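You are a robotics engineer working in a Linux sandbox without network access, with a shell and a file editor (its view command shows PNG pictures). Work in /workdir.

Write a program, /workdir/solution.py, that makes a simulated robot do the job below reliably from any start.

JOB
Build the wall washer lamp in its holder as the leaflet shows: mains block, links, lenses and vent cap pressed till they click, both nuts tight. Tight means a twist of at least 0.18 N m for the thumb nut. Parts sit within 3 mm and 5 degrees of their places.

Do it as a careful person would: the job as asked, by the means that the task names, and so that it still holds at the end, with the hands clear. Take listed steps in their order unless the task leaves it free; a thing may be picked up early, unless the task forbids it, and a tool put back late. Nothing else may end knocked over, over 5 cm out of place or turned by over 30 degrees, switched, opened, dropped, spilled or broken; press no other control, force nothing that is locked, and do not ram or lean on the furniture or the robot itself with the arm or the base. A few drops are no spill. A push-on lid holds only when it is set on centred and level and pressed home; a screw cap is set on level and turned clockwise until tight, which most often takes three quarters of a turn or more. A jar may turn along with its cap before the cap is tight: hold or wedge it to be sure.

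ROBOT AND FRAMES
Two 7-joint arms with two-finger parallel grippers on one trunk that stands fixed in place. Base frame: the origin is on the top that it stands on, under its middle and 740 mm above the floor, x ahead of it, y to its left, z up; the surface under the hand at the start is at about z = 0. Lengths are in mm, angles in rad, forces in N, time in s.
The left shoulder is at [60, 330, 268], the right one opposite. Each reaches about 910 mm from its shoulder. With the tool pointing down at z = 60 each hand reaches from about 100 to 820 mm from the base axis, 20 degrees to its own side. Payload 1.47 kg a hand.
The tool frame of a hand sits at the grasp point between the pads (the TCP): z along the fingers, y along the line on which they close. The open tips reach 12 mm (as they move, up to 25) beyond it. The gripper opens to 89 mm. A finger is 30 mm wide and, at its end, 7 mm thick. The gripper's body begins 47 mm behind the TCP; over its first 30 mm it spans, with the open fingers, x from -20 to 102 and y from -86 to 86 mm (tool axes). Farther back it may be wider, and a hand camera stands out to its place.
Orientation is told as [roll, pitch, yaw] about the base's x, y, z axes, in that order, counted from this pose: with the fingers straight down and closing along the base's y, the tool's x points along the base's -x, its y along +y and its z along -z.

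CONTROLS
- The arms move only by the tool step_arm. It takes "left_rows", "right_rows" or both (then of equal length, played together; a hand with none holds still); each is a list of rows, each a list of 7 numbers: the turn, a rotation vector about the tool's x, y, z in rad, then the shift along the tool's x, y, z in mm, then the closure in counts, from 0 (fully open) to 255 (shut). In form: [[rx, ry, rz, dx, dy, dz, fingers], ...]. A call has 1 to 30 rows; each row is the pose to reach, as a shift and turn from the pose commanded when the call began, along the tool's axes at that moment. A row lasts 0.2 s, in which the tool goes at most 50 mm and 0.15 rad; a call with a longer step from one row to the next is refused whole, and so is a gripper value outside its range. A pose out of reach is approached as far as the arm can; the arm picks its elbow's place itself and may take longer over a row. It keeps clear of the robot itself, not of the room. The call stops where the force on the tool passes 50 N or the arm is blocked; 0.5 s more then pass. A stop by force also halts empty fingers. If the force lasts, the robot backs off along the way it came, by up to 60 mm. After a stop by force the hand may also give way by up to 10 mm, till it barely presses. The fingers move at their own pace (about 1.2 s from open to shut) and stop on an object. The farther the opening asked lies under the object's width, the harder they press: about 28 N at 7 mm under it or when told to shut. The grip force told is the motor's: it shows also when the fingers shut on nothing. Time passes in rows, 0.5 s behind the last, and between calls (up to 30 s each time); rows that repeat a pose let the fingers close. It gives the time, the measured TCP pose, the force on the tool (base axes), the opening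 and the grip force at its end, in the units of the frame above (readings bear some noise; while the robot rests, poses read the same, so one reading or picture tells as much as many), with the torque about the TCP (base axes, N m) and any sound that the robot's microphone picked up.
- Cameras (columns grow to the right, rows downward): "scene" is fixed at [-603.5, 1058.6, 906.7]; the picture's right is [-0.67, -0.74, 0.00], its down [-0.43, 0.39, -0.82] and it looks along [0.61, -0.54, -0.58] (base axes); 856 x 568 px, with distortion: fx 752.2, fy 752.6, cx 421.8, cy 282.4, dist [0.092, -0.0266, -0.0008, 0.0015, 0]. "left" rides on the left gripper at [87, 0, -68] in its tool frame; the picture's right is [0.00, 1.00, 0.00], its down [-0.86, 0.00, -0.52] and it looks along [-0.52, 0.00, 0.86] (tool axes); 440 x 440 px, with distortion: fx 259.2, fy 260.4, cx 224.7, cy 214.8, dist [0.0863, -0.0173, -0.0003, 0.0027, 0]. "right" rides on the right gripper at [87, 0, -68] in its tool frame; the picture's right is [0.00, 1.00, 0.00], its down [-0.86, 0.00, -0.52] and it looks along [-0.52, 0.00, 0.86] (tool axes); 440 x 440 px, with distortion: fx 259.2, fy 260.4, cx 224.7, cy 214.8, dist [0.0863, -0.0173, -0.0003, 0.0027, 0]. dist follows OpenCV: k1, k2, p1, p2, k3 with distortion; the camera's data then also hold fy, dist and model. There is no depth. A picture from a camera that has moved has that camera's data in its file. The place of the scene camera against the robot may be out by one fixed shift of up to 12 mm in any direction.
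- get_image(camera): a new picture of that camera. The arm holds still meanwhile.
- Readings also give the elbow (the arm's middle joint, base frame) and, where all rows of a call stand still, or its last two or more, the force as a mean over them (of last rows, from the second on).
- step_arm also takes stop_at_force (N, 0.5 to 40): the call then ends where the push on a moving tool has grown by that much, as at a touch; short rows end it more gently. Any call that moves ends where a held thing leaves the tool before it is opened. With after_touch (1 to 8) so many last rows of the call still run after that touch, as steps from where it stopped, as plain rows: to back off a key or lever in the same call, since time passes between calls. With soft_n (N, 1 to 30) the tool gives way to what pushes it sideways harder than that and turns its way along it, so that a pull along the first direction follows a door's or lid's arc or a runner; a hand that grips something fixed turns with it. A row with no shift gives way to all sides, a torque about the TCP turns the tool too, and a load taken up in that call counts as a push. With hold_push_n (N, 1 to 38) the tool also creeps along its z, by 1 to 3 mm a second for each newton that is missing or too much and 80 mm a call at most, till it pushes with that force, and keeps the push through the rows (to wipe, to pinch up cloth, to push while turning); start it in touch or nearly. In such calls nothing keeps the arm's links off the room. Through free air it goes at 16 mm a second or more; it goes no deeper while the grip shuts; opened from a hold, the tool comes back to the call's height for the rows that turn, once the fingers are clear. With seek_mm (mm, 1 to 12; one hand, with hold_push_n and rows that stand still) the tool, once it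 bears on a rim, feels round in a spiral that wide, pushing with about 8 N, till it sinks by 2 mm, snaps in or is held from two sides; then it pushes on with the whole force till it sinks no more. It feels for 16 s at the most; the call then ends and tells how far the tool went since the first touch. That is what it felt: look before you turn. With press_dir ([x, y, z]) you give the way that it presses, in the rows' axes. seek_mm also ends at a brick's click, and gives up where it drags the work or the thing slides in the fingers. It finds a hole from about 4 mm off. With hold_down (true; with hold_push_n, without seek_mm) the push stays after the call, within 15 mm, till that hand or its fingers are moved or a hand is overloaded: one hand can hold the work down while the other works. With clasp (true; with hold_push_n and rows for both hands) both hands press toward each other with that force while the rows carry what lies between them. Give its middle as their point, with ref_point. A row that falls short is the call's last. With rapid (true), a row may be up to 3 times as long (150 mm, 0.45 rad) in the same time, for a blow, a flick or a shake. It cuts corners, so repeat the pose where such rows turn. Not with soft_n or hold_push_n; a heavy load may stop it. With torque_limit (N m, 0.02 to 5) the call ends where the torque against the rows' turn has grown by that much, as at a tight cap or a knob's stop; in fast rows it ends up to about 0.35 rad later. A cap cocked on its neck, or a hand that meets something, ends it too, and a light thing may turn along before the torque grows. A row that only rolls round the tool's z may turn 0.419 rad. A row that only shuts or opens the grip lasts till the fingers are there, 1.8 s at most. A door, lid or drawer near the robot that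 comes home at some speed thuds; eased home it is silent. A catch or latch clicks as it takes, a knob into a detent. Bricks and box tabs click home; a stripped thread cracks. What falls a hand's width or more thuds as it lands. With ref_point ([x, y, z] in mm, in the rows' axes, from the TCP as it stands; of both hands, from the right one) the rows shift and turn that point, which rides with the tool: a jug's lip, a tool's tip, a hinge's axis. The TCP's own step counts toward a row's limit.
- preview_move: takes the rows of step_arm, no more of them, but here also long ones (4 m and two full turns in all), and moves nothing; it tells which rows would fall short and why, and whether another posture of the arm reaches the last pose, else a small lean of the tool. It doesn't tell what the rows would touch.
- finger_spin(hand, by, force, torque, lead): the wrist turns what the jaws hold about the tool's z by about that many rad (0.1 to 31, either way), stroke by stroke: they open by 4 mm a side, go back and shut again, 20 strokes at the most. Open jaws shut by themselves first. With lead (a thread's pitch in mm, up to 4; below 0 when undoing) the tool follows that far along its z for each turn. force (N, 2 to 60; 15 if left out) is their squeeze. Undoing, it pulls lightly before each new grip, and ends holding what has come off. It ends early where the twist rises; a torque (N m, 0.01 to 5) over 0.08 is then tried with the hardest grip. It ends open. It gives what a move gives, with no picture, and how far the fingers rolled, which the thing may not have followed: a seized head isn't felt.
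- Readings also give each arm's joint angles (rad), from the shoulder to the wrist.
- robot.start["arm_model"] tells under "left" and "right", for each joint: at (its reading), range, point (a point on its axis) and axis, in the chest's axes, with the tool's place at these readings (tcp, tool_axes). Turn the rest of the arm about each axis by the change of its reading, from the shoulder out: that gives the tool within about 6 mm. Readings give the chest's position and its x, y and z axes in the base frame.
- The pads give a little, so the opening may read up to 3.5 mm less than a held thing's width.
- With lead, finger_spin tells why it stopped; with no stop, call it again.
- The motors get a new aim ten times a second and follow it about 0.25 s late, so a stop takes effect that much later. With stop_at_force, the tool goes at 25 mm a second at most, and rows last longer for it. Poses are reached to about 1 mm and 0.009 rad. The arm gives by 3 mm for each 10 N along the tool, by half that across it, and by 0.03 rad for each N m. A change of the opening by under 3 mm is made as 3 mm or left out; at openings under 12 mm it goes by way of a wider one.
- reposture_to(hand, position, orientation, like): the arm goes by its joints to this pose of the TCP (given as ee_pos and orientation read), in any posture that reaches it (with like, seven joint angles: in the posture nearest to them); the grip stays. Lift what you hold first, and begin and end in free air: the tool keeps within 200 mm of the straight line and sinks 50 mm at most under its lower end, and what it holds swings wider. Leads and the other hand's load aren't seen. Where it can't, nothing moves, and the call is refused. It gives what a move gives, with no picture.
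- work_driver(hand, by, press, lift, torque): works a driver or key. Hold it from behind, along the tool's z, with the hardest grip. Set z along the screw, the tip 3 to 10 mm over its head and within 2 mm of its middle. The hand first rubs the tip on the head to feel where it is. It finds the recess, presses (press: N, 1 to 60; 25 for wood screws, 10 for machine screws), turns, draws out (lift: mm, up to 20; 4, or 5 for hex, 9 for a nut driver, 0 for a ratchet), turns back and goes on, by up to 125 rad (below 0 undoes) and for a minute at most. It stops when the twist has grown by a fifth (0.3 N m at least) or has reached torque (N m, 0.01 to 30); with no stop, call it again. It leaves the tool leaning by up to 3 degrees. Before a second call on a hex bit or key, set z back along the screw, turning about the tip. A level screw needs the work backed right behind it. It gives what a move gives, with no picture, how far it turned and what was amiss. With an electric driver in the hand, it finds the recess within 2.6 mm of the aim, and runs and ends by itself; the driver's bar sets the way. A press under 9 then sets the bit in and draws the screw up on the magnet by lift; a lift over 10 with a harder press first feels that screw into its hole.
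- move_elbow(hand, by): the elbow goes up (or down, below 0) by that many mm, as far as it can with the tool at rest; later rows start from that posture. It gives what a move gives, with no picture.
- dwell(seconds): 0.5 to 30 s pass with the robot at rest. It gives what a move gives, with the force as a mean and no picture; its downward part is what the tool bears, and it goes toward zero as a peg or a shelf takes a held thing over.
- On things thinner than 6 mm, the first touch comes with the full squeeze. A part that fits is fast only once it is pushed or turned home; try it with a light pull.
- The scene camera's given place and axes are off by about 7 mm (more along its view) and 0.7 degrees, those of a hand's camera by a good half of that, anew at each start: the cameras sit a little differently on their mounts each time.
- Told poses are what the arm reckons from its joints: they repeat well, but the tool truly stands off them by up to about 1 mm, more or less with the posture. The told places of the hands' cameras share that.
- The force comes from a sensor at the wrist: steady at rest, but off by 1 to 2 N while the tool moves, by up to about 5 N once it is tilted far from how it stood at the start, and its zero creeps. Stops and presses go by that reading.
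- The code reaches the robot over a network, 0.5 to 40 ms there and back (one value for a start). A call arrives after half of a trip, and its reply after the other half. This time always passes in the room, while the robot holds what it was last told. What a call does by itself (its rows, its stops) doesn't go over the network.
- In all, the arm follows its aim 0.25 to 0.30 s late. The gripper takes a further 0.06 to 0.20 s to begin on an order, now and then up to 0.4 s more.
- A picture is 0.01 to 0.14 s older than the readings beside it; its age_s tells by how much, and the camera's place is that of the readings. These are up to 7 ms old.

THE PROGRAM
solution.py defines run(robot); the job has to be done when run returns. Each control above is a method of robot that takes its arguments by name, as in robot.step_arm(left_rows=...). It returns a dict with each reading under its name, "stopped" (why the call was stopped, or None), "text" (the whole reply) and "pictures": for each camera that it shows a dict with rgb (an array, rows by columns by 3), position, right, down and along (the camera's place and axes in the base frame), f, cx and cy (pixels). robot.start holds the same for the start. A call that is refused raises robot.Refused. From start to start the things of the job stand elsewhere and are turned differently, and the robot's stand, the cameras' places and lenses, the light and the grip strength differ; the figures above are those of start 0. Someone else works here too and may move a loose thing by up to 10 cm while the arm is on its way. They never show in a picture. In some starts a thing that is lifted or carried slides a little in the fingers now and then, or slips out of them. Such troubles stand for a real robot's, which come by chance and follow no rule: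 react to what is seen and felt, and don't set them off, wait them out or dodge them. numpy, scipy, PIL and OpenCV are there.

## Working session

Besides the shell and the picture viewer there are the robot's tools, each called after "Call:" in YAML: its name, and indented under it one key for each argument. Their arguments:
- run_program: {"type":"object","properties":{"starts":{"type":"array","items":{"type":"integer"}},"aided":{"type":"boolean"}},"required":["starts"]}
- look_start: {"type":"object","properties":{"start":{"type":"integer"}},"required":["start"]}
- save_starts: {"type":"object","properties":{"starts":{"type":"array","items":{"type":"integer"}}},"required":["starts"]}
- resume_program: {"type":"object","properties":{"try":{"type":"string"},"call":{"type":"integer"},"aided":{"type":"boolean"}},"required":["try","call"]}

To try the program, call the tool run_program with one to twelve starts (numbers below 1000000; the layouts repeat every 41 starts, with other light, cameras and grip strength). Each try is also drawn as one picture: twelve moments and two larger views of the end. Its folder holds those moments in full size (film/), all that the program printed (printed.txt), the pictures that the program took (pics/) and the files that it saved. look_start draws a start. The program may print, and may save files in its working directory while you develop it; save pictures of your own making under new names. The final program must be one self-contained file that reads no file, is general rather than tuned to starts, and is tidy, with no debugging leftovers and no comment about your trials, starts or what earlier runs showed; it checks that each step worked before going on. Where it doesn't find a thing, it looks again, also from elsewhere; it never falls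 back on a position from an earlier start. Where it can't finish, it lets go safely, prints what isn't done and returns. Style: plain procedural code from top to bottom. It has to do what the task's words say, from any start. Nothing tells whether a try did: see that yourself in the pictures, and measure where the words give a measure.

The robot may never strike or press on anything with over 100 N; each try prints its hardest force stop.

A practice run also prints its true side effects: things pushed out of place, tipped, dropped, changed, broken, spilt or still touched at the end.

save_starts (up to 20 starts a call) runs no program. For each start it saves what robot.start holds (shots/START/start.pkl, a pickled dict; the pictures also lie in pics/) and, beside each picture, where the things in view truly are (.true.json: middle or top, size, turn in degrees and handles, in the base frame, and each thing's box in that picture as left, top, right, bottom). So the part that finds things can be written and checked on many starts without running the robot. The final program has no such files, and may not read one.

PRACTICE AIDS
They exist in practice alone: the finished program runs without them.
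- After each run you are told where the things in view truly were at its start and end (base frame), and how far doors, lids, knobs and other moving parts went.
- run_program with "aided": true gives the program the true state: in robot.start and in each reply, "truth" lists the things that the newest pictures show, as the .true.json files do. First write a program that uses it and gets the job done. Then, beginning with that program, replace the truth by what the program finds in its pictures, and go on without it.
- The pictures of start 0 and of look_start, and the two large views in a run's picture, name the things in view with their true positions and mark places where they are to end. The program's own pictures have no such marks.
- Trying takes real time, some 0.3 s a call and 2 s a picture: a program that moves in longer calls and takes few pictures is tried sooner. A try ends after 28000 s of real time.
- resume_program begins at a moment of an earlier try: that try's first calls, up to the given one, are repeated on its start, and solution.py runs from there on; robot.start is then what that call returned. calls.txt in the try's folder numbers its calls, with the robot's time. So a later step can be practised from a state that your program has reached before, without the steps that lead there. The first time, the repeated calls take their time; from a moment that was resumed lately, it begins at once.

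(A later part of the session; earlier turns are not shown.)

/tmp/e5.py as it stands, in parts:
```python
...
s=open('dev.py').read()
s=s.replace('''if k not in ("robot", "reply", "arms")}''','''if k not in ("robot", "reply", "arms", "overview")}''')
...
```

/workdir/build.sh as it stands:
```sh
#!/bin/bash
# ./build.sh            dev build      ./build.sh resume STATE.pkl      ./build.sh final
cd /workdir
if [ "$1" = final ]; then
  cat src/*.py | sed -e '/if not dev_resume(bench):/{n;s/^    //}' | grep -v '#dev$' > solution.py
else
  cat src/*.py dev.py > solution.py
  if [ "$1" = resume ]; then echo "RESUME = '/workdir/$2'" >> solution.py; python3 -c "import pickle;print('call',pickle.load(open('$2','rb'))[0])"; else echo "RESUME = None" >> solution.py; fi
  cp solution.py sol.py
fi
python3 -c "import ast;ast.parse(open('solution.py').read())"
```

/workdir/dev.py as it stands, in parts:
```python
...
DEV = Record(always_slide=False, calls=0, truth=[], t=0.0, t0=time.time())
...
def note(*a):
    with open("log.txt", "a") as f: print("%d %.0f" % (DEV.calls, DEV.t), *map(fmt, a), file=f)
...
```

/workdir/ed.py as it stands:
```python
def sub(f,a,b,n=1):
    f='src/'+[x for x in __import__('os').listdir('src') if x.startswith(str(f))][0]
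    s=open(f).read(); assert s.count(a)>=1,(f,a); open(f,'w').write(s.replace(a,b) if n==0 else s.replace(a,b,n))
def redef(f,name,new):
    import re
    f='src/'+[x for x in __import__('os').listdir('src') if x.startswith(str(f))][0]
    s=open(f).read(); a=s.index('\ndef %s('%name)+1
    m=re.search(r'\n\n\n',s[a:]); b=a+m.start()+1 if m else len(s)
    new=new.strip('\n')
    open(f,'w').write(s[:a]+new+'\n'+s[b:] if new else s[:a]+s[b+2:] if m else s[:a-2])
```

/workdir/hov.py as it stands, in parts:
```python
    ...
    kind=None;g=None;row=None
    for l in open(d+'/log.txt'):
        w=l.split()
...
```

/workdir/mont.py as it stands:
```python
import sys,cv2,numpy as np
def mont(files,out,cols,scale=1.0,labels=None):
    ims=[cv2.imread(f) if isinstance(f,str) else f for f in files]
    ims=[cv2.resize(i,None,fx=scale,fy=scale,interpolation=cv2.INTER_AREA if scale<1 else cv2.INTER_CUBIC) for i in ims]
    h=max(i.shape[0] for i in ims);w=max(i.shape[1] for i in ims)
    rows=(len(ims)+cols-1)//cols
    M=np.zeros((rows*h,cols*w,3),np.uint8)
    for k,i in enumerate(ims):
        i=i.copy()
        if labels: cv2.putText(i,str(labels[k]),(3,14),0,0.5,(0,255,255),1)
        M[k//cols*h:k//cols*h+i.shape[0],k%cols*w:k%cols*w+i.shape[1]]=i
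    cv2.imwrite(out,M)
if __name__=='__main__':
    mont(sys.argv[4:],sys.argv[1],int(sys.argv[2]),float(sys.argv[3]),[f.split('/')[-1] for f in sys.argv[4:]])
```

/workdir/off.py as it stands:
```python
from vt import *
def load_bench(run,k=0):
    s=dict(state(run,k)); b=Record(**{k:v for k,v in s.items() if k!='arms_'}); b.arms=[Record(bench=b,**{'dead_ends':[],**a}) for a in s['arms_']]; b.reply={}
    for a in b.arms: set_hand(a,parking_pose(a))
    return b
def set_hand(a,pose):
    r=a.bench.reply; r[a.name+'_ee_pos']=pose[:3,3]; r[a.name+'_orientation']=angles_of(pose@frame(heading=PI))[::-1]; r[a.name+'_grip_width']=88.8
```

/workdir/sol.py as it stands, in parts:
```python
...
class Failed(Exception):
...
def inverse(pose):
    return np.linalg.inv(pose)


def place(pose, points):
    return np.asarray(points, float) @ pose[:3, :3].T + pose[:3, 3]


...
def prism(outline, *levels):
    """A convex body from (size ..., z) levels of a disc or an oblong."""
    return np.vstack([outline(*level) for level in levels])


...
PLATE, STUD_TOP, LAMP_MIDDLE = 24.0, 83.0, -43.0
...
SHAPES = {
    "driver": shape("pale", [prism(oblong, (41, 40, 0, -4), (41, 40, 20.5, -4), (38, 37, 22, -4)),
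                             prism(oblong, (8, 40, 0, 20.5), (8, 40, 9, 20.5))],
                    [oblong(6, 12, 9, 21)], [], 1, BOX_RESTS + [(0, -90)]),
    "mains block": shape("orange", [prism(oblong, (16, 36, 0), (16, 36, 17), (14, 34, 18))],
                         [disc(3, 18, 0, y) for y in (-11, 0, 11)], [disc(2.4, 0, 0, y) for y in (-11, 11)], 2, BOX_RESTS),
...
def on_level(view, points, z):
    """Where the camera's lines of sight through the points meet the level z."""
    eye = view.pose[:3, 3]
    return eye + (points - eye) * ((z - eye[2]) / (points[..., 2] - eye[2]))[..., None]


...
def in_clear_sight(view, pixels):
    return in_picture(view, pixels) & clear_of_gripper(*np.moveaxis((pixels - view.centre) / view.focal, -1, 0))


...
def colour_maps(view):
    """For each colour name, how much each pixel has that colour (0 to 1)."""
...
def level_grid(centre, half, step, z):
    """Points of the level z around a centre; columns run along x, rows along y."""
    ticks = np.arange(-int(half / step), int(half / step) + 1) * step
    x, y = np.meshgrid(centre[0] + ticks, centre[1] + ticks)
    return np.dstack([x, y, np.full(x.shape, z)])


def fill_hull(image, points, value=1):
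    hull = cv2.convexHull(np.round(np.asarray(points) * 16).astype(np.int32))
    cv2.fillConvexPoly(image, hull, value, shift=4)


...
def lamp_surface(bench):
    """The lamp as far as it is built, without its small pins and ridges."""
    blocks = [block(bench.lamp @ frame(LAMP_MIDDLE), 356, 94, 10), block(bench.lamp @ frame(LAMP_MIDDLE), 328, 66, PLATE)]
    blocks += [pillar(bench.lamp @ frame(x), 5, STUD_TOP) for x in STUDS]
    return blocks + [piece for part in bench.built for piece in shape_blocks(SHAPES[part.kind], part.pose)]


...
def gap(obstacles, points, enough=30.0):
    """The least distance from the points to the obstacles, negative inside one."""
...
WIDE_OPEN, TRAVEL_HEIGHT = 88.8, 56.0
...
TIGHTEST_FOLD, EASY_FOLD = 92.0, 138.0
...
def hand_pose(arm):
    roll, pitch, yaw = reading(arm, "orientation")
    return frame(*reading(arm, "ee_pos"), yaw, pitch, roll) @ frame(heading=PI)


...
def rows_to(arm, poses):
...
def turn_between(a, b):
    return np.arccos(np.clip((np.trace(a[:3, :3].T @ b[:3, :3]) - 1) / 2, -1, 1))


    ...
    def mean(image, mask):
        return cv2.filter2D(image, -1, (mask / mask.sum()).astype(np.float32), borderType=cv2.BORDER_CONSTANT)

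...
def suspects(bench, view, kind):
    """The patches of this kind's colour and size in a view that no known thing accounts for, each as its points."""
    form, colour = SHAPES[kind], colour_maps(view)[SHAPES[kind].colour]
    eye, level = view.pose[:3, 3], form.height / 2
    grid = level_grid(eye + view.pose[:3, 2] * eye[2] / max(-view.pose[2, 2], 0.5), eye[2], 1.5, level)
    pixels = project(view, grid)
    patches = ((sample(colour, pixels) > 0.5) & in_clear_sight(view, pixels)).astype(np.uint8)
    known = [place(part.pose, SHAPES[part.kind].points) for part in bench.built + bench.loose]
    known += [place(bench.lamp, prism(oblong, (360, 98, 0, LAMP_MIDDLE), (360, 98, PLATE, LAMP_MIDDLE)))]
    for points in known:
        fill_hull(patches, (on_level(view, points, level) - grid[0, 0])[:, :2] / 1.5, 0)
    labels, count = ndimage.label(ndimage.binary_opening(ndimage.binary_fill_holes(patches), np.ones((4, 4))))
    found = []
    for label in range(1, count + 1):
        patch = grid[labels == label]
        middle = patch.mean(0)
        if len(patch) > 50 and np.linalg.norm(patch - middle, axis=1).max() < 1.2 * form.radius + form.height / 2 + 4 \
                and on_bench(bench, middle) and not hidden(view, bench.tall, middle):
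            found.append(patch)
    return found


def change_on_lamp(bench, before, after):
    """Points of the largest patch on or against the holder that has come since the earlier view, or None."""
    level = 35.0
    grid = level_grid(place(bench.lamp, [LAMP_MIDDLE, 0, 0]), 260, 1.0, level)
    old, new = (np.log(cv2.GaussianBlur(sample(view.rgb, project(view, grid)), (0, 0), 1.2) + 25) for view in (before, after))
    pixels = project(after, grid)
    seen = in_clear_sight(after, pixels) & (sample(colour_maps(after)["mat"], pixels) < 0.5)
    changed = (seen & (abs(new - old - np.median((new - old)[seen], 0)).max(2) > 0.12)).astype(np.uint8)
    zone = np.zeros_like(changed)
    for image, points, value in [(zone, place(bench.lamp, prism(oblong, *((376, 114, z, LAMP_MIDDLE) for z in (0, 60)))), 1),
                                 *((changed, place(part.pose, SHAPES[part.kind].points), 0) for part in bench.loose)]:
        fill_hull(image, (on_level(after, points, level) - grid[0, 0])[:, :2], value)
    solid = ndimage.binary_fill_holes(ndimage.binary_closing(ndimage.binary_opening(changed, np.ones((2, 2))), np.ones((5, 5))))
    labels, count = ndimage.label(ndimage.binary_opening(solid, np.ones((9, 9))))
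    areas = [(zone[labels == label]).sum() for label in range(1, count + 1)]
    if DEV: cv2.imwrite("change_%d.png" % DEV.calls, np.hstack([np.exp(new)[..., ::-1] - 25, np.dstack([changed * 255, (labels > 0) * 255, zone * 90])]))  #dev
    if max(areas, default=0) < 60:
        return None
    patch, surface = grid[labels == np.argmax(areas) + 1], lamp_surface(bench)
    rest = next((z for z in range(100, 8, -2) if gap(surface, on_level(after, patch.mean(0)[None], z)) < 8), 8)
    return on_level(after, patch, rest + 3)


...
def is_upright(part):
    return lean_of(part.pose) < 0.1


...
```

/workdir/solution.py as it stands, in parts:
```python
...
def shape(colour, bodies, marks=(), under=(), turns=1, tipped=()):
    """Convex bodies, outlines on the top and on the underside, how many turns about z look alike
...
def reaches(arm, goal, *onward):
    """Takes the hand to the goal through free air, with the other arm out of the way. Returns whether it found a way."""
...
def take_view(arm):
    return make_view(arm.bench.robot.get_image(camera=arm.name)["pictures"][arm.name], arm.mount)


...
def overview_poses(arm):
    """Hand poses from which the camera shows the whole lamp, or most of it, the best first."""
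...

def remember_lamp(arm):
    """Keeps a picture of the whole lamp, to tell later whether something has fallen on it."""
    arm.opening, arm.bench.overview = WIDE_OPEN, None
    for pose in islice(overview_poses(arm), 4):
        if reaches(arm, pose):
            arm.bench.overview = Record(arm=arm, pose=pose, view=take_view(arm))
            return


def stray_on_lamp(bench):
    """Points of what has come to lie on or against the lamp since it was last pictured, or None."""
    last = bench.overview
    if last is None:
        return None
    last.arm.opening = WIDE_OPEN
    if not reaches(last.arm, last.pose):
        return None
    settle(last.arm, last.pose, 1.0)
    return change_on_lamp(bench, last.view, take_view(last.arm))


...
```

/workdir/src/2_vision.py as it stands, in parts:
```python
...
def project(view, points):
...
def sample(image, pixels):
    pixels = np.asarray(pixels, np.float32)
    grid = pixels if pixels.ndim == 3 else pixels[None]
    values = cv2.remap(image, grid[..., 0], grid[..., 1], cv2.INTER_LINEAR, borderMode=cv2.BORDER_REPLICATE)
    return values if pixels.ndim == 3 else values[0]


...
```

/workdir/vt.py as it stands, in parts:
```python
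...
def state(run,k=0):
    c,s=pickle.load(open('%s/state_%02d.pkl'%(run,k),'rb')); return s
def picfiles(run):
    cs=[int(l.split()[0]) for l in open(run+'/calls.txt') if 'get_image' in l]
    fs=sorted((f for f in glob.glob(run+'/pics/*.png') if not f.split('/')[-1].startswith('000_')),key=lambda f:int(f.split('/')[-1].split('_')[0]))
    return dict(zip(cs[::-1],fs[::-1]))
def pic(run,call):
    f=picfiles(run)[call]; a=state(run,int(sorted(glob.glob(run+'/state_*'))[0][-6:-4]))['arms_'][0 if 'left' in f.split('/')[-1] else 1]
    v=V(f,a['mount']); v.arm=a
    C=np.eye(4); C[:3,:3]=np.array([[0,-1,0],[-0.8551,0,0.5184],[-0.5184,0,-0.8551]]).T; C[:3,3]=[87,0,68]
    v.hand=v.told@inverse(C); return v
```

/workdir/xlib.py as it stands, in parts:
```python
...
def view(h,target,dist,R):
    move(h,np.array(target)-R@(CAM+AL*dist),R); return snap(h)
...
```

View /workdir/v/a.png

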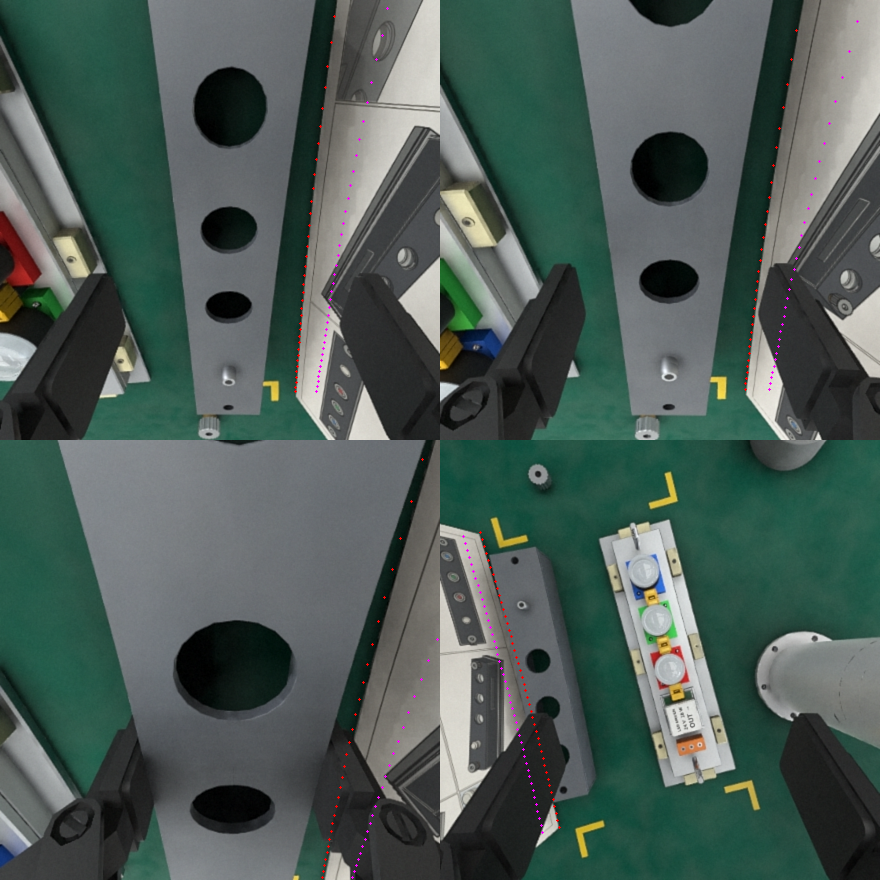

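```bash
cd /workdir && for f in runs/0{2,3}*/log.txt; do grep -H " DROP " $f | sed -e 's/runs\///; s/\/log.txt//; s/: the held thing.*//' ; done | cut -c1-130; ls -d runs/0{22,25,26,27,28,29,30,31}_* | wc -l; grep -v preview runs/031_start35/log.txt | sed -n '/checkpoint 5/,/checkpoint 8/p' | grep -v "straighten\|search\|gauge\|poke\|press\|hover\|pregrasp" | cut -c1-170 | head -90
```

```text
022_start7:613 860 DROP nut [253.7 -26.3  94.8] 16.80 stopped in row 5 (left hand)
025_start1:111 169 DROP driver [268.  457.3  91.7] 30.70 stopped in row 5 (left hand)
025_start1:279 398 DROP blue module [ 284.7 -105.4   85.7] 32.70 stopped in row 22 (left hand)
025_start13:192 272 DROP red module [250.7  79.4 130.8] 34.40 stopped in row 5 (right hand)
025_start18:223 333 DROP green module [196.  536.4  86.2] 33.30 stopped in row 5 (left hand)
027_start1:279 392 DROP green module [119.9 119.8  84. ] 32.70 stopped in row 4 (right hand)
027_start10:211 304 DROP red module [359.7 607.8  82.9] 34.40 stopped in row 7 (left hand)
027_start10:306 460 DROP red module [371.5 505.4  83.1] 33.20 stopped in row 10 (left hand)
027_start10:335 498 DROP red module [352.4 394.4  82.5] 32.80 stopped in row 12 (left hand)
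027_start13:306 418 DROP blue module [ 86.6 162.9  92.4] 32.80 stopped in row 4 (left hand)
027_start13:1024 1358 DROP nut [ 380.  -108.3  115.8] 16.80 stopped in row 14 (right hand)
030_start17:846 1135 DROP nut [468.7 173.4  96.1] 17.30 stopped in row 8 (left hand)
030_start34:341 456 DROP green module [270.2 293.4  82.8] 32.80 stopped in row 4 (right hand)
030_start34:796 1030 DROP lens [ 456.7 -374.9   86.2] 28.40 stopped in row 4 (right hand)
031_start10:809 1056 DROP cover [384.5 236.6 154.7] 49.60 stopped in row 6 (left hand)
58
315 441 checkpoint 5 real 286
315 441 == plan link left [269.34 483.32] 50
328 460 looked link [269.34 483.32] (([271.66 482.27] 0.00 0.83 | off [-0.3 -0.3  0. ] turn 1 tilt 0)) (0.83)
338 472 gripped 16.10 22.50 [ 0.12 -0.21  0.04] | off [-0.3 -0.5  0. ] turn 0 tilt 0
353 497 check link True | off [0.3 0.3 0. ] turn -0 tilt 0
356 500 checkpoint 6 real 327
356 500 relay skew link left [ 60.27 411.31] [-18.44  20.63] 97.79 22.53 0.37
364 514 looked link [ 60.27 411.31] (([ 63.65 407.97] 0.00 0.93 | off [ 3.1 -0.5  0. ] turn 0 tilt 0)) (0.93)
364 514 TROUBLE the link lies otherwise than it seemed
364 514 relay skew link left [ 63.65 407.97] [-2.7  20.63] 95.59 24.50 4.57
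367 518 looked link [ 63.65 407.97] (([ 63.82 407.79] 0.00 0.95 | off [ 3.1 -0.3  0. ] turn -0 tilt 0)) (0.95)
374 532 squared 34.38 24.00 24.50
376 535 relay link left [ 63.82 407.79] [-2.08 20.63] 103.05 16.00 11.91
383 546 looked link [ 63.82 407.79] (([ 61.73 408.28] 0.00 0.97 | off [-2.8  0.7  0. ] turn 0 tilt 0)) (0.97)
383 546 TROUBLE the link lies otherwise than it seemed
383 546 relay skew link left [ 61.73 408.28] [-11.31  20.63] 95.46 22.53 0.60
386 550 looked link [ 61.73 408.28] (([ 61.84 408.3 ] 0.00 0.95 | off [-2.7  0.6  0. ] turn 1 tilt 0)) (0.95)
393 564 squared 22.92 16.10 22.53
395 566 relay link left [ 61.84 408.3 ] [-11.    20.63] 102.90 16.00 10.85
402 577 looked link [ 61.84 408.3 ] (([ 59.78 405.47] 0.00 0.97 | off [-1.8  0.7  0. ] turn -0 tilt 0)) (0.97)
414 592 width 6.80 16.00
416 594 TROUBLE the fingers did not close on the link
416 594 TROUBLE the link is out of reach
416 594 == plan link left [ 174.81 -161.84] 25
424 607 looked link [ 174.81 -161.84] () (0.24)
424 607 TROUBLE the link is not where it was
451 664 relay link left [106.29 229.23] [-38.92  24.64] 127.42 16.00 30.32
457 674 looked link [106.29 229.23] (([107.28 228.47] 0.00 0.97 | off [-2.4 -0.7  0. ] turn 1 tilt 0)) (0.97)
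466 686 gripped 16.10 21.20 [-0.26 -0.42  0.31] | off [-1.5  0.1  0. ] turn -0 tilt 0
473 700 put [-0.1  -0.6  -0.41] [45.84 24.64] [ 0.27 -0.02 -0.25  2.73  0.34  0.82  0.34]
475 703 == plan link right [286.39 266.62] 48
489 721 looked link [286.39 266.62] (([287.29 267.57] 0.00 0.99 | off [-0.8  0.   0. ] turn -0 tilt 0)) (0.99)
498 731 gripped 16.10 26.20 [-0.34 -0.32 -0.17] | off [-0.  -0.2  0. ] turn -0 tilt 0
516 754 check link True | off [-1.2 -0.   0. ] turn 1 tilt 0
519 756 checkpoint 7 real 488
554 790 identify link ((0 0.16) (180 0.35) (90 0.44) (90 0.37))
554 790 looked link [ 168.58 -368.63] () (0.44)
565 801 identify link ((0 0.14) (180 0.31) (90 0.34) (90 0.36))
565 801 looked link [ 180.88 -152.25] () (0.36)
565 801 stray link [172.62 -53.52   7.  ] 235 118 | T bridge link [235.0, 39.0] yaw 91.0 tilt 0 z [33.0, 47.0]
570 814 pinch [166.93 -42.41  26.2 ] 90.00 -0.58 7.82 0.00
577 823 identify link ((0 0.15) (180 0.35) (90 0.35) (90 0.34))
577 823 looked link [417.91 269.78] () (0.35)
595 851 identify link ((0 0.15) (180 0.30) (90 0.33) (90 0.33))
595 851 looked link [ 198.23 -156.21] () (0.33)
598 855 identify link ((0 0.13) (180 0.29) (90 0.36) (90 0.35))
598 855 looked link [ 393.55 -155.21] () (0.36)
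601 859 identify link ((0 0.14) (180 0.27) (90 0.32) (90 0.31))
601 859 looked link [183.48 255.54] () (0.32)
601 859 stray link [-255.14  -56.28    7.  ] 229 0 | T bridge link [235.0, 101.0] yaw -91.0 tilt 0 z [33.0, 47.0]
638 919 identify link ((0 0.23) (180 0.26) (90 0.30) (90 0.30))
638 919 looked link [172.02 472.62] () (0.30)
662 954 identify link ((0 0.22) (180 0.38) (90 0.34) (90 0.34))
662 954 looked link [ 175.7  -389.13] () (0.38)
670 965 relay link left [ 56.49 407.8 ] [-15.16  20.63] 101.90 16.00 8.85
673 970 identify link ((0 0.98) (180 0.59) (90 0.59) (90 0.73))
673 970 looked link [ 56.49 407.8 ] (([ 59.88 404.94] 0.00 0.98 | off [ 2.3 -0.5  0. ] turn 0 tilt 0)) (0.98)
685 985 width 7.70 16.00
687 987 TROUBLE the fingers did not close on the link
687 987 TROUBLE the link is out of reach
697 1001 stray link [-75.37  -4.75  49.  ] 2092 102 | T bridge link [235.0, 101.0] yaw -91.0 tilt 0 z [33.0, 47.0]
702 1012 pinch [-64.85  -8.42  65.  ] 165.00 0.23 34.48 0.00
707 1017 stray link [-81.64  -0.37  57.  ] 1170 120 | T bridge link [235.0, 101.0] yaw -91.0 tilt 0 z [33.0, 47.0]
712 1028 pinch [-82.07   0.35  79.9 ] -180.00 -0.19 22.51 0.00
717 1033 stray link [-79.63   0.14  55.  ] 1284 120 | T bridge link [235.0, 101.0] yaw -91.0 tilt 0 z [33.0, 47.0]
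722 1044 pinch [-79.29   1.88  74.9 ] -180.00 -0.16 20.88 0.00
736 1063 relay link left [ 56.81 407.48] [-15.02  20.63] 101.59 16.00 8.43
739 1069 identify link ((0 0.94) (180 0.61) (90 0.59) (90 0.73))
739 1069 looked link [ 56.81 407.48] (([ 59.45 405.45] 0.00 0.94 | off [ 1.9 -1.   0. ] turn -0 tilt 0)) (0.94)
751 1089 gripped 16.10 25.40 [ 0.21 -0.37  0.34] | off [ 1.7 -0.4 -0. ] turn 1 tilt 0
757 1101 put [ 0.1   0.3  -0.12] [45.84 20.63] [ 0.73 -0.09 -0.69  2.78  0.24  0.74  0.45]
759 1104 == plan link right [284.5  266.32] 47
771 1121 identify link ((0 0.98) (180 0.59) (90 0.36) (90 0.56))
771 1121 looked link [284.5  266.32] (([285.02 266.88] 0.00 0.98 | off [ 0.9 -0.5  0. ] turn -1 tilt 0)) (0.98)
780 1131 gripped 16.10 21.80 [ 0.22  0.05 -0.76] | off [-0.9  0.4 -0. ] turn -0 tilt 0
799 1154 check link True | off [-1.   0.2  0. ] turn 1 tilt 0
802 1156 checkpoint 8 real 721
```

```bash
cd /workdir && ls runs/031_start35/change* runs/03*/change* | head -20; python3 - <<'EOF'
from vt import *
run='runs/031_start35'; P=picfiles(run); cs=[c for c in sorted(P) if 515<c<521 or 687<c<700]; print(cs)
ims=[pic(run,c).rgb[:,:,::-1].clip(0,255).astype(np.uint8) for c in cs[-2:]]
ch=cv2.imread(sorted(glob.glob(run+'/change_69*'))[0]); ch=cv2.resize(ch,(880,440))
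cv2.imwrite('v/a.png',np.vstack([np.hstack(ims),ch]))
EOF
```

```text
runs/030_start17/change_852.png
runs/030_start17/change_865.png
runs/030_start34/change_348.png
runs/030_start34/change_351.png
runs/030_start34/change_354.png
runs/030_start34/change_356.png
runs/030_start34/change_358.png
runs/030_start34/change_803.png
runs/031_start10/change_813.png
runs/031_start10/change_820.png
runs/031_start10/change_826.png
runs/031_start10/change_832.png
runs/031_start10/change_838.png
runs/031_start10/change_844.png
runs/031_start10/change_850.png
runs/031_start10/change_856.png
runs/031_start10/change_863.png
runs/031_start10/change_869.png
runs/031_start10/change_875.png
runs/031_start10/change_881.png
[516, 519, 697]
```

View /workdir/v/a.png

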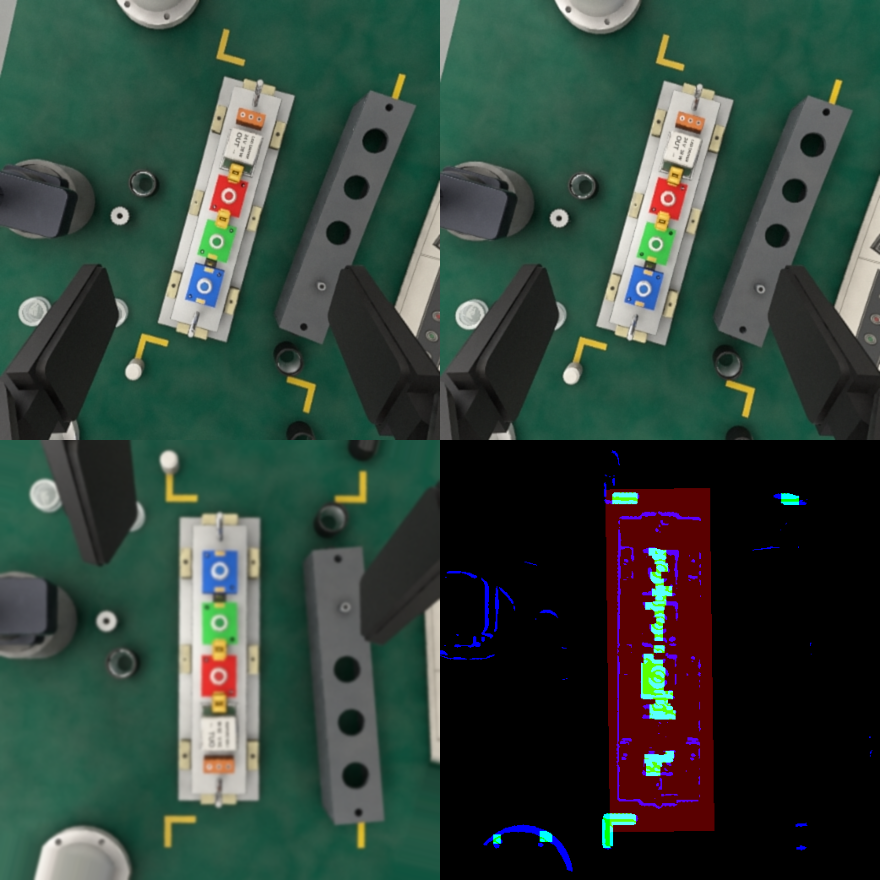

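```bash
cd /workdir && sed -n 1,110p src/2_vision.py; python3 - <<'EOF'
from vt import *
run='runs/031_start35'; a,b=pic(run,519),pic(run,697); s=state(run,7)
print(a.told[:3,3],b.told[:3,3],np.degrees(turn_between(a.told,b.told)))
for name,p in (('red',[-62+15,14,33]),('green',[15,14,33]),('blue',[77,14,33]),('plate',[0,28,24]),('orange',[-167,5.5,42]),('mat',[0,90,0]),('mat',[0,-90,0])):
    P=place(s['lamp'],p)
    print(name,[sample(v.rgb,project(v,P+np.random.RandomState(0).randn(4,4,3)*.7)).mean((0,1)).round() for v in (a,b)])
EOF
```

```text
# ---------------------------------------------------------------- pictures

def make_view(picture, mount):
    """A picture with its camera, whose told place is corrected by the mount's shift and turn."""
    told = np.eye(4)
    told[:3] = np.column_stack([picture[key] for key in ("right", "down", "along", "position")])
    view = Record(rgb=np.asarray(picture["rgb"], np.float32), told=told, colours=None,
                  focal=np.array([picture["f"], picture.get("fy", picture["f"])]),
                  centre=np.array([picture["cx"], picture["cy"]]),
                  dist=np.array(picture.get("dist", np.zeros(5)), float))
    view.pose = told @ frame(*mount)
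    return view


def project(view, points):
    local = (np.asarray(points, float) - view.pose[:3, 3]) @ view.pose[:3, :3]
    depth = np.maximum(local[..., 2], 1e-3)
    x, y = np.clip(local[..., 0] / depth, -1.3, 1.3), np.clip(local[..., 1] / depth, -1.3, 1.3)
    k1, k2, p1, p2, k3 = view.dist
    r2 = x * x + y * y
    gain = 1 + r2 * (k1 + r2 * (k2 + r2 * k3))
    bent = np.stack([x * gain + 2 * p1 * x * y + p2 * (r2 + 2 * x * x),
                     y * gain + p1 * (r2 + 2 * y * y) + 2 * p2 * x * y], -1)
    return bent * view.focal + view.centre


def on_level(view, points, z):
    """Where the camera's lines of sight through the points meet the level z."""
    eye = view.pose[:3, 3]
    return eye + (points - eye) * ((z - eye[2]) / (points[..., 2] - eye[2]))[..., None]


def sample(image, pixels):
    pixels = np.asarray(pixels, np.float32)
    grid = pixels if pixels.ndim == 3 else pixels[None]
    values = cv2.remap(image, grid[..., 0], grid[..., 1], cv2.INTER_LINEAR, borderMode=cv2.BORDER_REPLICATE)
    return values if pixels.ndim == 3 else values[0]


def in_picture(view, pixels, margin=2):
    return ((pixels >= margin) & (pixels <= np.array(view.rgb.shape[1::-1]) - 1 - margin)).all(-1)


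def clear_of_gripper(x, y):
    """Whether a line of sight misses the lower edge and corners of the picture, which the gripper takes up."""
    return y < np.where(abs(x) > 0.36, 0.19, 0.68)


def in_clear_sight(view, pixels):
    return in_picture(view, pixels) & clear_of_gripper(*np.moveaxis((pixels - view.centre) / view.focal, -1, 0))


def ramp(value, low, high):
    return np.clip((value - low) / (high - low), 0, 1)


def colour_maps(view):
    """For each colour name, how much each pixel has that colour (0 to 1)."""
    if view.colours is None:
        hue, saturation, value = cv2.split(cv2.cvtColor(cv2.GaussianBlur(view.rgb, (0, 0), 0.7), cv2.COLOR_RGB2HSV))
        greenish = (abs(hue - 160) < 25) & (saturation > 0.3) & (value > 20)
        mat = [np.median(channel[greenish]) if greenish.mean() > 0.02 else usual
               for channel, usual in ((hue, 160), (saturation, 0.6), (value, 80))]

        def band(low, high):
            off = abs((hue - (low + high) / 2 + 180) % 360 - 180) - (high - low) / 2
            return ramp(off, 3, -3) * ramp(saturation, 0.25, 0.4) * ramp(value, 12, 28)

        grey = ramp(saturation / mat[1], 0.62, 0.42)
        view.colours = {
            "red": band(-25, 10), "orange": band(11, 33), "yellow": band(34, 70), "blue": band(200, 245),
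            "green": band(95, mat[0] - 15) * ramp(value / mat[2], 0.4, 0.7),
            "mat": ramp(abs(hue - mat[0]), 22, 14) * (1 - grey),
            "dark": np.maximum(grey, ramp(value / mat[2], 0.55, 0.35)),
            "plain": grey, "pale": grey * ramp(value / mat[2], 0.55, 0.95), "value": value / mat[2], "saturation": saturation}
    return view.colours


def level_grid(centre, half, step, z):
    """Points of the level z around a centre; columns run along x, rows along y."""
    ticks = np.arange(-int(half / step), int(half / step) + 1) * step
    x, y = np.meshgrid(centre[0] + ticks, centre[1] + ticks)
    return np.dstack([x, y, np.full(x.shape, z)])


def fill_hull(image, points, value=1):
    hull = cv2.convexHull(np.round(np.asarray(points) * 16).astype(np.int32))
    cv2.fillConvexPoly(image, hull, value, shift=4)


# ---------------------------------------------------------------- fitting shapes to pictures

def along_outline(view, corners, spacing=1.5):
    """Points along a closed outline, about a spacing apart in the picture, with their normals there."""
    pixels = project(view, corners)
    sides = np.roll(pixels, -1, 0) - pixels
    lengths = np.maximum(np.linalg.norm(sides, axis=1), 1e-6)
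    ends = np.cumsum(lengths)
    count = int(np.clip(ends[-1] / spacing, 8, 260))
    at = (np.arange(count) + 0.5) * ends[-1] / count
    side = np.searchsorted(ends, at)
    part = 1 - (ends[side] - at) / lengths[side]
    points = corners[side] + (np.roll(corners, -1, 0) - corners)[side] * part[:, None]
    return points, sides[side][:, ::-1] * [1, -1] / lengths[side][:, None]


def marks_in_sight(view, form, pose):
    marks = [place(pose, mark) for mark in form.marks]
[236.5  52.2 389.8] [235.5  49.9 390.2] 0.9898704878974359
red [array([209.,  43.,  40.], dtype=float32), array([215.,  42.,  40.], dtype=float32)]
green [array([ 64., 194.,  76.], dtype=float32), array([ 64., 192.,  74.], dtype=float32)]
blue [array([ 44., 103., 199.], dtype=float32), array([ 40.,  96., 189.], dtype=float32)]
plate [array([173., 172., 166.], dtype=float32), array([172., 172., 166.], dtype=float32)]
orange [array([184., 138., 111.], dtype=float32), array([191., 141., 111.], dtype=float32)]
mat [array([23., 61., 48.], dtype=float32), array([24., 63., 49.], dtype=float32)]
mat [array([40., 82., 65.], dtype=float32), array([40., 82., 65.], dtype=float32)]
```

```bash
cd /workdir && cat > e1.py <<'EOF'
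from ed import *
redef(5,"change_on_lamp",'''
def differences(before, after, grid):
    """Where two views from much the same place differ on a grid, once the small shift between them is taken out."""
    old, new = (np.log(cv2.GaussianBlur(sample(view.rgb, project(view, grid)), (0, 0), 1.0) + 25) for view in (before, after))
    edge = len(grid) // 2 - 70
    match = cv2.matchTemplate(new[edge - 8:8 - edge, edge - 8:8 - edge], old[edge:-edge, edge:-edge], cv2.TM_CCOEFF_NORMED)
    old = np.roll(old, np.subtract(np.unravel_index(match.argmax(), match.shape), 8), (0, 1))
    pixels, near = project(after, grid), np.ones((3, 3))
    seen = in_clear_sight(after, pixels) & (sample(colour_maps(after)["mat"], pixels) < 0.5)
    new -= np.median((new - old)[seen], 0)
    return (seen & (np.maximum(new - cv2.dilate(old, near), cv2.erode(old, near) - new).max(2) > 0.09)).astype(np.uint8)


def change_on_lamp(bench, before, after):
    """Points of the largest patch on or against the holder that has come since the earlier view, or None."""
    level = 35.0
    grid = level_grid(place(bench.lamp, [LAMP_MIDDLE, 0, 0]), 260, 1.0, level)
    changed = differences(before, after, grid)
    zone = np.zeros_like(changed)
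    for image, points, value in [(zone, place(bench.lamp, prism(oblong, *((376, 114, z, LAMP_MIDDLE) for z in (0, 60)))), 1),
                                 *((changed, place(part.pose, SHAPES[part.kind].points), 0) for part in bench.loose)]:
        fill_hull(image, (on_level(after, points, level) - grid[0, 0])[:, :2], value)
    solid = ndimage.binary_fill_holes(ndimage.binary_closing(ndimage.binary_opening(changed, np.ones((2, 2))), np.ones((5, 5))))
    labels, count = ndimage.label(ndimage.binary_opening(solid, np.ones((9, 9))))
    areas = [(zone[labels == label]).sum() for label in range(1, count + 1)]
    if DEV: cv2.imwrite("change_%d.png" % DEV.calls, np.hstack([sample(after.rgb, project(after, grid))[..., ::-1], np.dstack([changed * 255, (labels > 0) * 255, zone * 90])]).astype(np.uint8))  #dev
    if max(areas, default=0) < 60:
        return None
    patch, surface = grid[labels == np.argmax(areas) + 1], lamp_surface(bench)
    rest = next((z for z in range(100, 8, -2) if gap(surface, on_level(after, patch.mean(0)[None], z)) < 8), 8)
    return on_level(after, patch, rest + 3)
''')
sub(5,"""    labels, count = ndimage.label(ndimage.binary_opening(ndimage.binary_fill_holes(patches), np.ones((4, 4))))
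""","""    thinnest = 8 if form.colour == "yellow" else 4
    labels, count = ndimage.label(ndimage.binary_opening(ndimage.binary_fill_holes(patches), np.ones((thinnest, thinnest))))
""")
EOF
python3 e1.py && cat >> dev.py <<'EOF'
# deliberate drops
DEV.drop_p, DEV.drop_lamp, DEV.drop_kinds, DEV.drop_max = 0.0, 0.5, None, 99
_play, _pick = play, pick
DEV.plan_drop, DEV.rng, DEV.dropped = None, None, []
def pick(plan):
    if DEV.rng is None: DEV.rng = np.random.RandomState(int(abs(plan.arm.mount[0]) * 1e6) % 100000 + getattr(DEV, "seed", 0))
    kind = plan.part.kind; n = len(plan.arm.bench.built)
    ok = (DEV.drop_kinds is None or kind in DEV.drop_kinds) and len(DEV.dropped) < DEV.drop_max and n not in DEV.dropped and plan.fold == EASY_FOLD and is_upright(plan.part)
    DEV.plan_drop = None
    if ok and DEV.rng.rand() < DEV.drop_p:
        DEV.plan_drop = ("lamp", DEV.rng.uniform(8, 65)) if DEV.rng.rand() < DEV.drop_lamp else ("row", DEV.rng.randint(0, 12))
    _pick(plan)
def play(arm, poses, **options):
    if DEV.plan_drop and arm.held and not options:
        for k, pose in enumerate(poses):
            how, value = DEV.plan_drop
            u, v, z = place(inverse(arm.bench.lamp), (pose @ arm.held.in_hand)[:3, 3])
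            if z < 50: continue
            if how == "row": DEV.plan_drop = (how, value - 1)
            if (how == "row" and value <= 0) or (how == "lamp" and abs(v) < value and abs(u + 43) < 180):
                DEV.plan_drop = None; DEV.dropped.append(len(arm.bench.built))
                first = max(k - 18, 0)
                if first: _play(arm, poses[:first])
                rows = rows_to(arm, (poses + [poses[-1]] * 2)[first:k + 2]); R = rows[arm.name + "_rows"]
                for r in R[k - first:]: r[6] = int(max(255 * (1 - (arm.held.width + 14) / WIDE_OPEN), 0))
                arm.bench.reply = arm.bench.robot.step_arm(**rows)
                note("DELIBERATE", how, arm.held.kind, np.array([u, v, z]))
                return _play(arm, [hand_pose(arm)] * 2 + [hand_pose(arm)] * 2)
    return _play(arm, poses, **options)
EOF
./build.sh && cat > t20.py <<'EOF'
from off import *
os.chdir('/workdir')
import re
sol.note=lambda *a:None
def test(run):
    P=picfiles(run); cps={int(l.split()[3]):int(l.split()[0]) for l in open(run+'/log.txt') if ' checkpoint ' in l}
    out=[]
    for f in sorted(glob.glob(run+'/change_*.png'))[:3]:
        c=int(f.split('_')[-1][:-4]); k=max(k for k,v in cps.items() if v<c); b=load_bench(run,k)
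        A,B=pic(run,cps[k]),pic(run,c)
        os.chdir('v'); DEV.calls=len(glob.glob('change_*')); p=change_on_lamp(b,A,B); os.chdir('..')
        print(run,c,None if p is None else (place(inverse(b.lamp),p.mean(0)).round(),len(p)))
for f in glob.glob('v/change_*'): os.remove(f)
for run in ('runs/031_start35','runs/030_start17','runs/030_start34','runs/031_start10'): test(run)
EOF
python3 t20.py
```

```text
runs/031_start35 697 (array([75., 10., 45.]), 81)
runs/031_start35 707 None
runs/031_start35 717 None
runs/030_start17 852 None
runs/030_start17 865 None
runs/030_start34 348 (array([-283.,   35.,   11.]), 2133)
runs/030_start34 351 (array([-283.,   35.,   11.]), 2138)
runs/030_start34 354 (array([-283.,   35.,   11.]), 2132)
runs/031_start10 813 None
runs/031_start10 820 None
runs/031_start10 826 None
```

```bash
cd /workdir && python3 - <<'EOF'
import cv2,numpy as np
ims=[cv2.imread('v/change_%d.png'%k) for k in (0,1,3,5)]
cv2.imwrite('v/a.png',np.hstack([np.hstack([im[:,150:370],im[:,521+180:521+340]]) for im in ims]))
EOF
```

```text
(no output)
```

View /workdir/v/a.png

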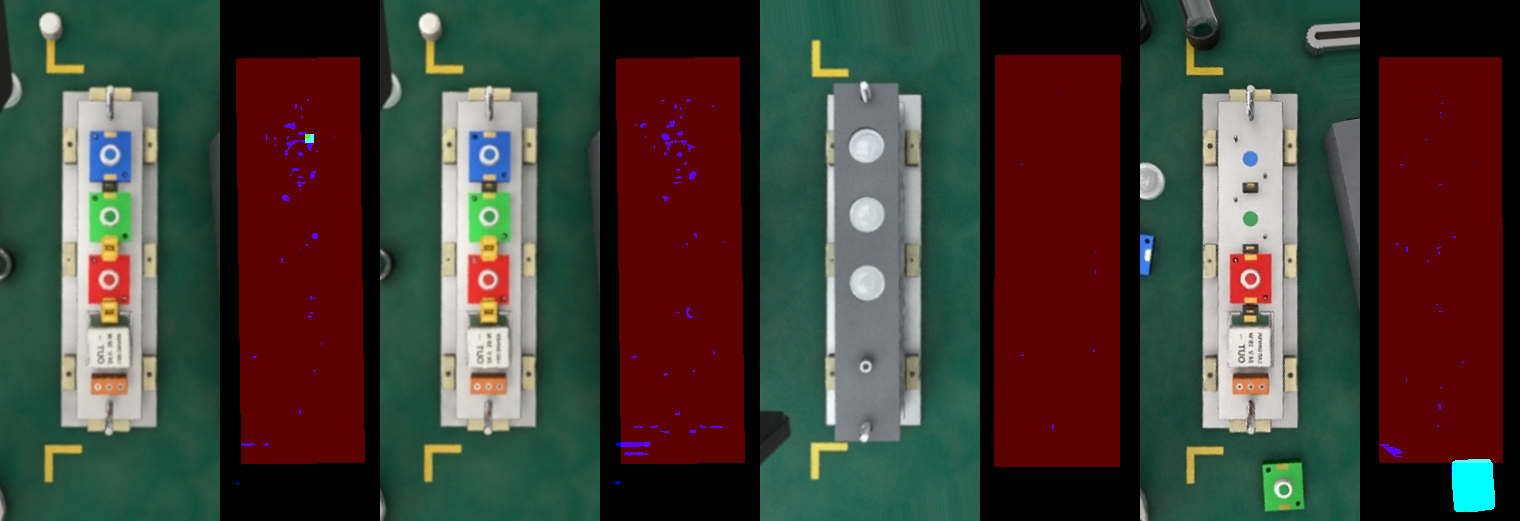

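```bash
cd /workdir && cat > e1.py <<'EOF'
from ed import *
redef(5,"differences",'''
def differences(before, after, grid, zone):
    """Where two views from much the same place differ on a grid, once they are made to match within the zone."""
    old, new = (cv2.GaussianBlur(sample(view.rgb, project(view, grid)), (0, 0), 1.0) for view in (before, after))
    greys = [image.mean(2).astype(np.uint8) for image in (old, new)]
    corners = cv2.goodFeaturesToTrack(greys[0], 200, 0.01, 6, mask=zone)
    warp, _ = cv2.estimateAffine2D(corners, cv2.calcOpticalFlowPyrLK(*greys, corners, None)[0], ransacReprojThreshold=1.0)
    old, new = np.log(cv2.warpAffine(old, warp, zone.shape[::-1], borderMode=cv2.BORDER_REPLICATE) + 25), np.log(new + 25)
    pixels, near = project(after, grid), np.ones((3, 3))
    seen = in_clear_sight(after, pixels) & (sample(colour_maps(after)["mat"], pixels) < 0.5)
    new -= np.median((new - old)[seen], 0)
    return (seen & (np.maximum(new - cv2.dilate(old, near), cv2.erode(old, near) - new).max(2) > 0.07)).astype(np.uint8)
''')
sub(5,"""    changed = differences(before, after, grid)
    zone = np.zeros_like(changed)
    for image, points, value in [(zone, place(bench.lamp, prism(oblong, *((376, 114, z, LAMP_MIDDLE) for z in (0, 60)))), 1),
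                                 *((changed, place(part.pose, SHAPES[part.kind].points), 0) for part in bench.loose)]:
        fill_hull(image, (on_level(after, points, level) - grid[0, 0])[:, :2], value)
""","""    zone = np.zeros(grid.shape[:2], np.uint8)
    holder = place(bench.lamp, prism(oblong, *((376, 114, z, LAMP_MIDDLE) for z in (0, 60))))
    fill_hull(zone, (on_level(after, holder, level) - grid[0, 0])[:, :2])
    changed = differences(before, after, grid, zone)
    for part in bench.loose:
        fill_hull(changed, (on_level(after, place(part.pose, SHAPES[part.kind].points), level) - grid[0, 0])[:, :2], 0)
""")
redef(6,"remember_lamp",'''
def still_view(arm, pose):
    """The view with the open hand at rest in this pose, or None where the arm finds no way to it."""
    arm.opening = WIDE_OPEN
    if not reaches(arm, pose):
        return None
    play(arm, [pose] * 2)
    return take_view(arm)


def remember_lamp(arm):
    """Keeps a picture of the whole lamp, to tell later whether something has fallen on it."""
    views = (Record(arm=arm, pose=pose, view=still_view(arm, pose)) for pose in islice(overview_poses(arm), 4))
    arm.bench.overview = next((overview for overview in views if overview.view), None)
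''')
redef(6,"stray_on_lamp",'''
def stray_on_lamp(bench):
    """Points of what has come to lie on or against the lamp since it was last pictured, or None."""
    last = bench.overview
    view = last and still_view(last.arm, last.pose)
    return view and change_on_lamp(bench, last.view, view)
''')
EOF
python3 e1.py && ./build.sh && python3 t20.py && echo 'DEV.drop_p, DEV.drop_lamp, DEV.drop_max = 0.35, 0.65, 6' >> solution.py
```

```text
runs/031_start35 697 (array([78., -6., 43.]), 1156)
runs/031_start35 707 (array([ 79., -10.,  43.]), 972)
runs/031_start35 717 (array([80., -1., 43.]), 519)
runs/030_start17 852 None
runs/030_start17 865 None
runs/030_start34 348 (array([-283.,   35.,   11.]), 2133)
runs/030_start34 351 (array([-283.,   35.,   11.]), 2138)
runs/030_start34 354 (array([-283.,   35.,   11.]), 2132)
runs/031_start10 813 None
runs/031_start10 820 None
runs/031_start10 826 None
```

```bash
cd /workdir && sed -i 's/cv2.estimateAffine2D(corners, cv2.calcOpticalFlowPyrLK(\*greys, corners, None)\[0\], ransacReprojThreshold=1.0)/cv2.estimateAffinePartial2D(corners, cv2.calcOpticalFlowPyrLK(*greys, corners, None)[0], ransacReprojThreshold=1.5)/; s/max(2) > 0.07)/max(2) > 0.09)/' src/5_find.py && ./build.sh && python3 t20.py | head -3; python3 - <<'EOF'
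from vt import *
run='runs/031_start35'; a,b=pic(run,519),pic(run,697); s=state(run,7)
grid=level_grid(place(s['lamp'], [LAMP_MIDDLE, 0, 0]), 260, 1.0, 35.)
I=[sample(v.rgb,project(v,grid))[60:260,200:320,::-1].astype(np.uint8) for v in (a,b)]
cv2.imwrite('v/a.png',cv2.resize(np.hstack(I),None,fx=3,fy=3,interpolation=cv2.INTER_CUBIC))
EOF
```

```text
runs/031_start35 697 None
runs/031_start35 707 None
runs/031_start35 717 None
```

View /workdir/v/a.png

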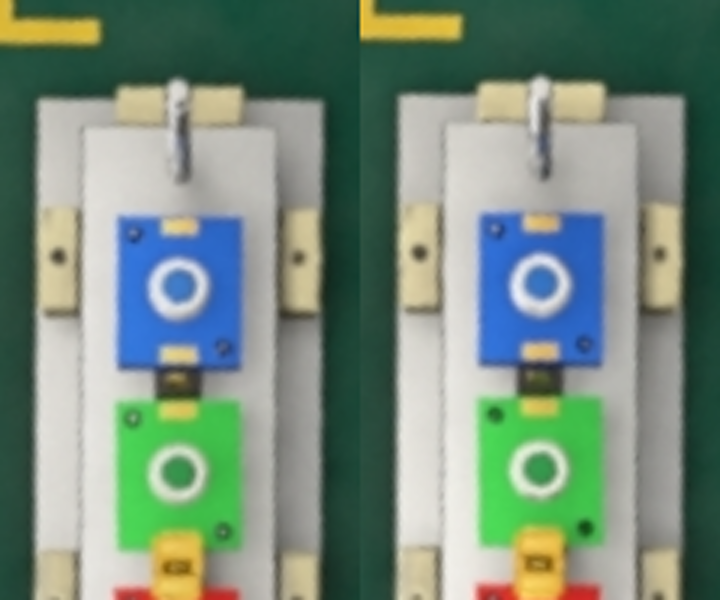

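```bash
cd /workdir && ./build.sh && echo 'DEV.drop_p, DEV.drop_lamp, DEV.drop_max = 0.35, 0.65, 6' >> solution.py; cat summ.py
```

```text
# short summary of runs: python3 summ.py 019
import sys,glob,re
for d in sorted(sum((glob.glob('runs/%s*'%a) for a in sys.argv[1:]),[])):
    try: L=open(d+'/log.txt').read().splitlines()
    except OSError: print(d,'no log'); continue
    n=sum(' check ' in l for l in L); pokes=[]; 
    for l in L:
        w=l.split()
        if len(w)>3 and w[2]=='poke':
            if w[3]=='0' and w[4]=='4': pokes.append(0)
            if pokes: pokes[-1]=int(w[3])
    print('##',d[5:],'built',n,'relays',sum(' relay ' in l for l in L),'pokes',','.join(map(str,pokes)),L[-1])
    last=None;kind=''
    for l in L:
        if '== plan' in l or ' relay ' in l: kind=' '.join(l.split()[3:6])[:26]
        if re.search('TROUBLE|DROP|SLIP|!!|Error|Traceback',l) and 'torque' not in l:
            k=re.sub(r'^\d+ \d+ ','',l)[:60]
            if k!=last: print('  ',re.sub(r' +',' ',l)[:170],'<%s>'%kind)
            last=k
```

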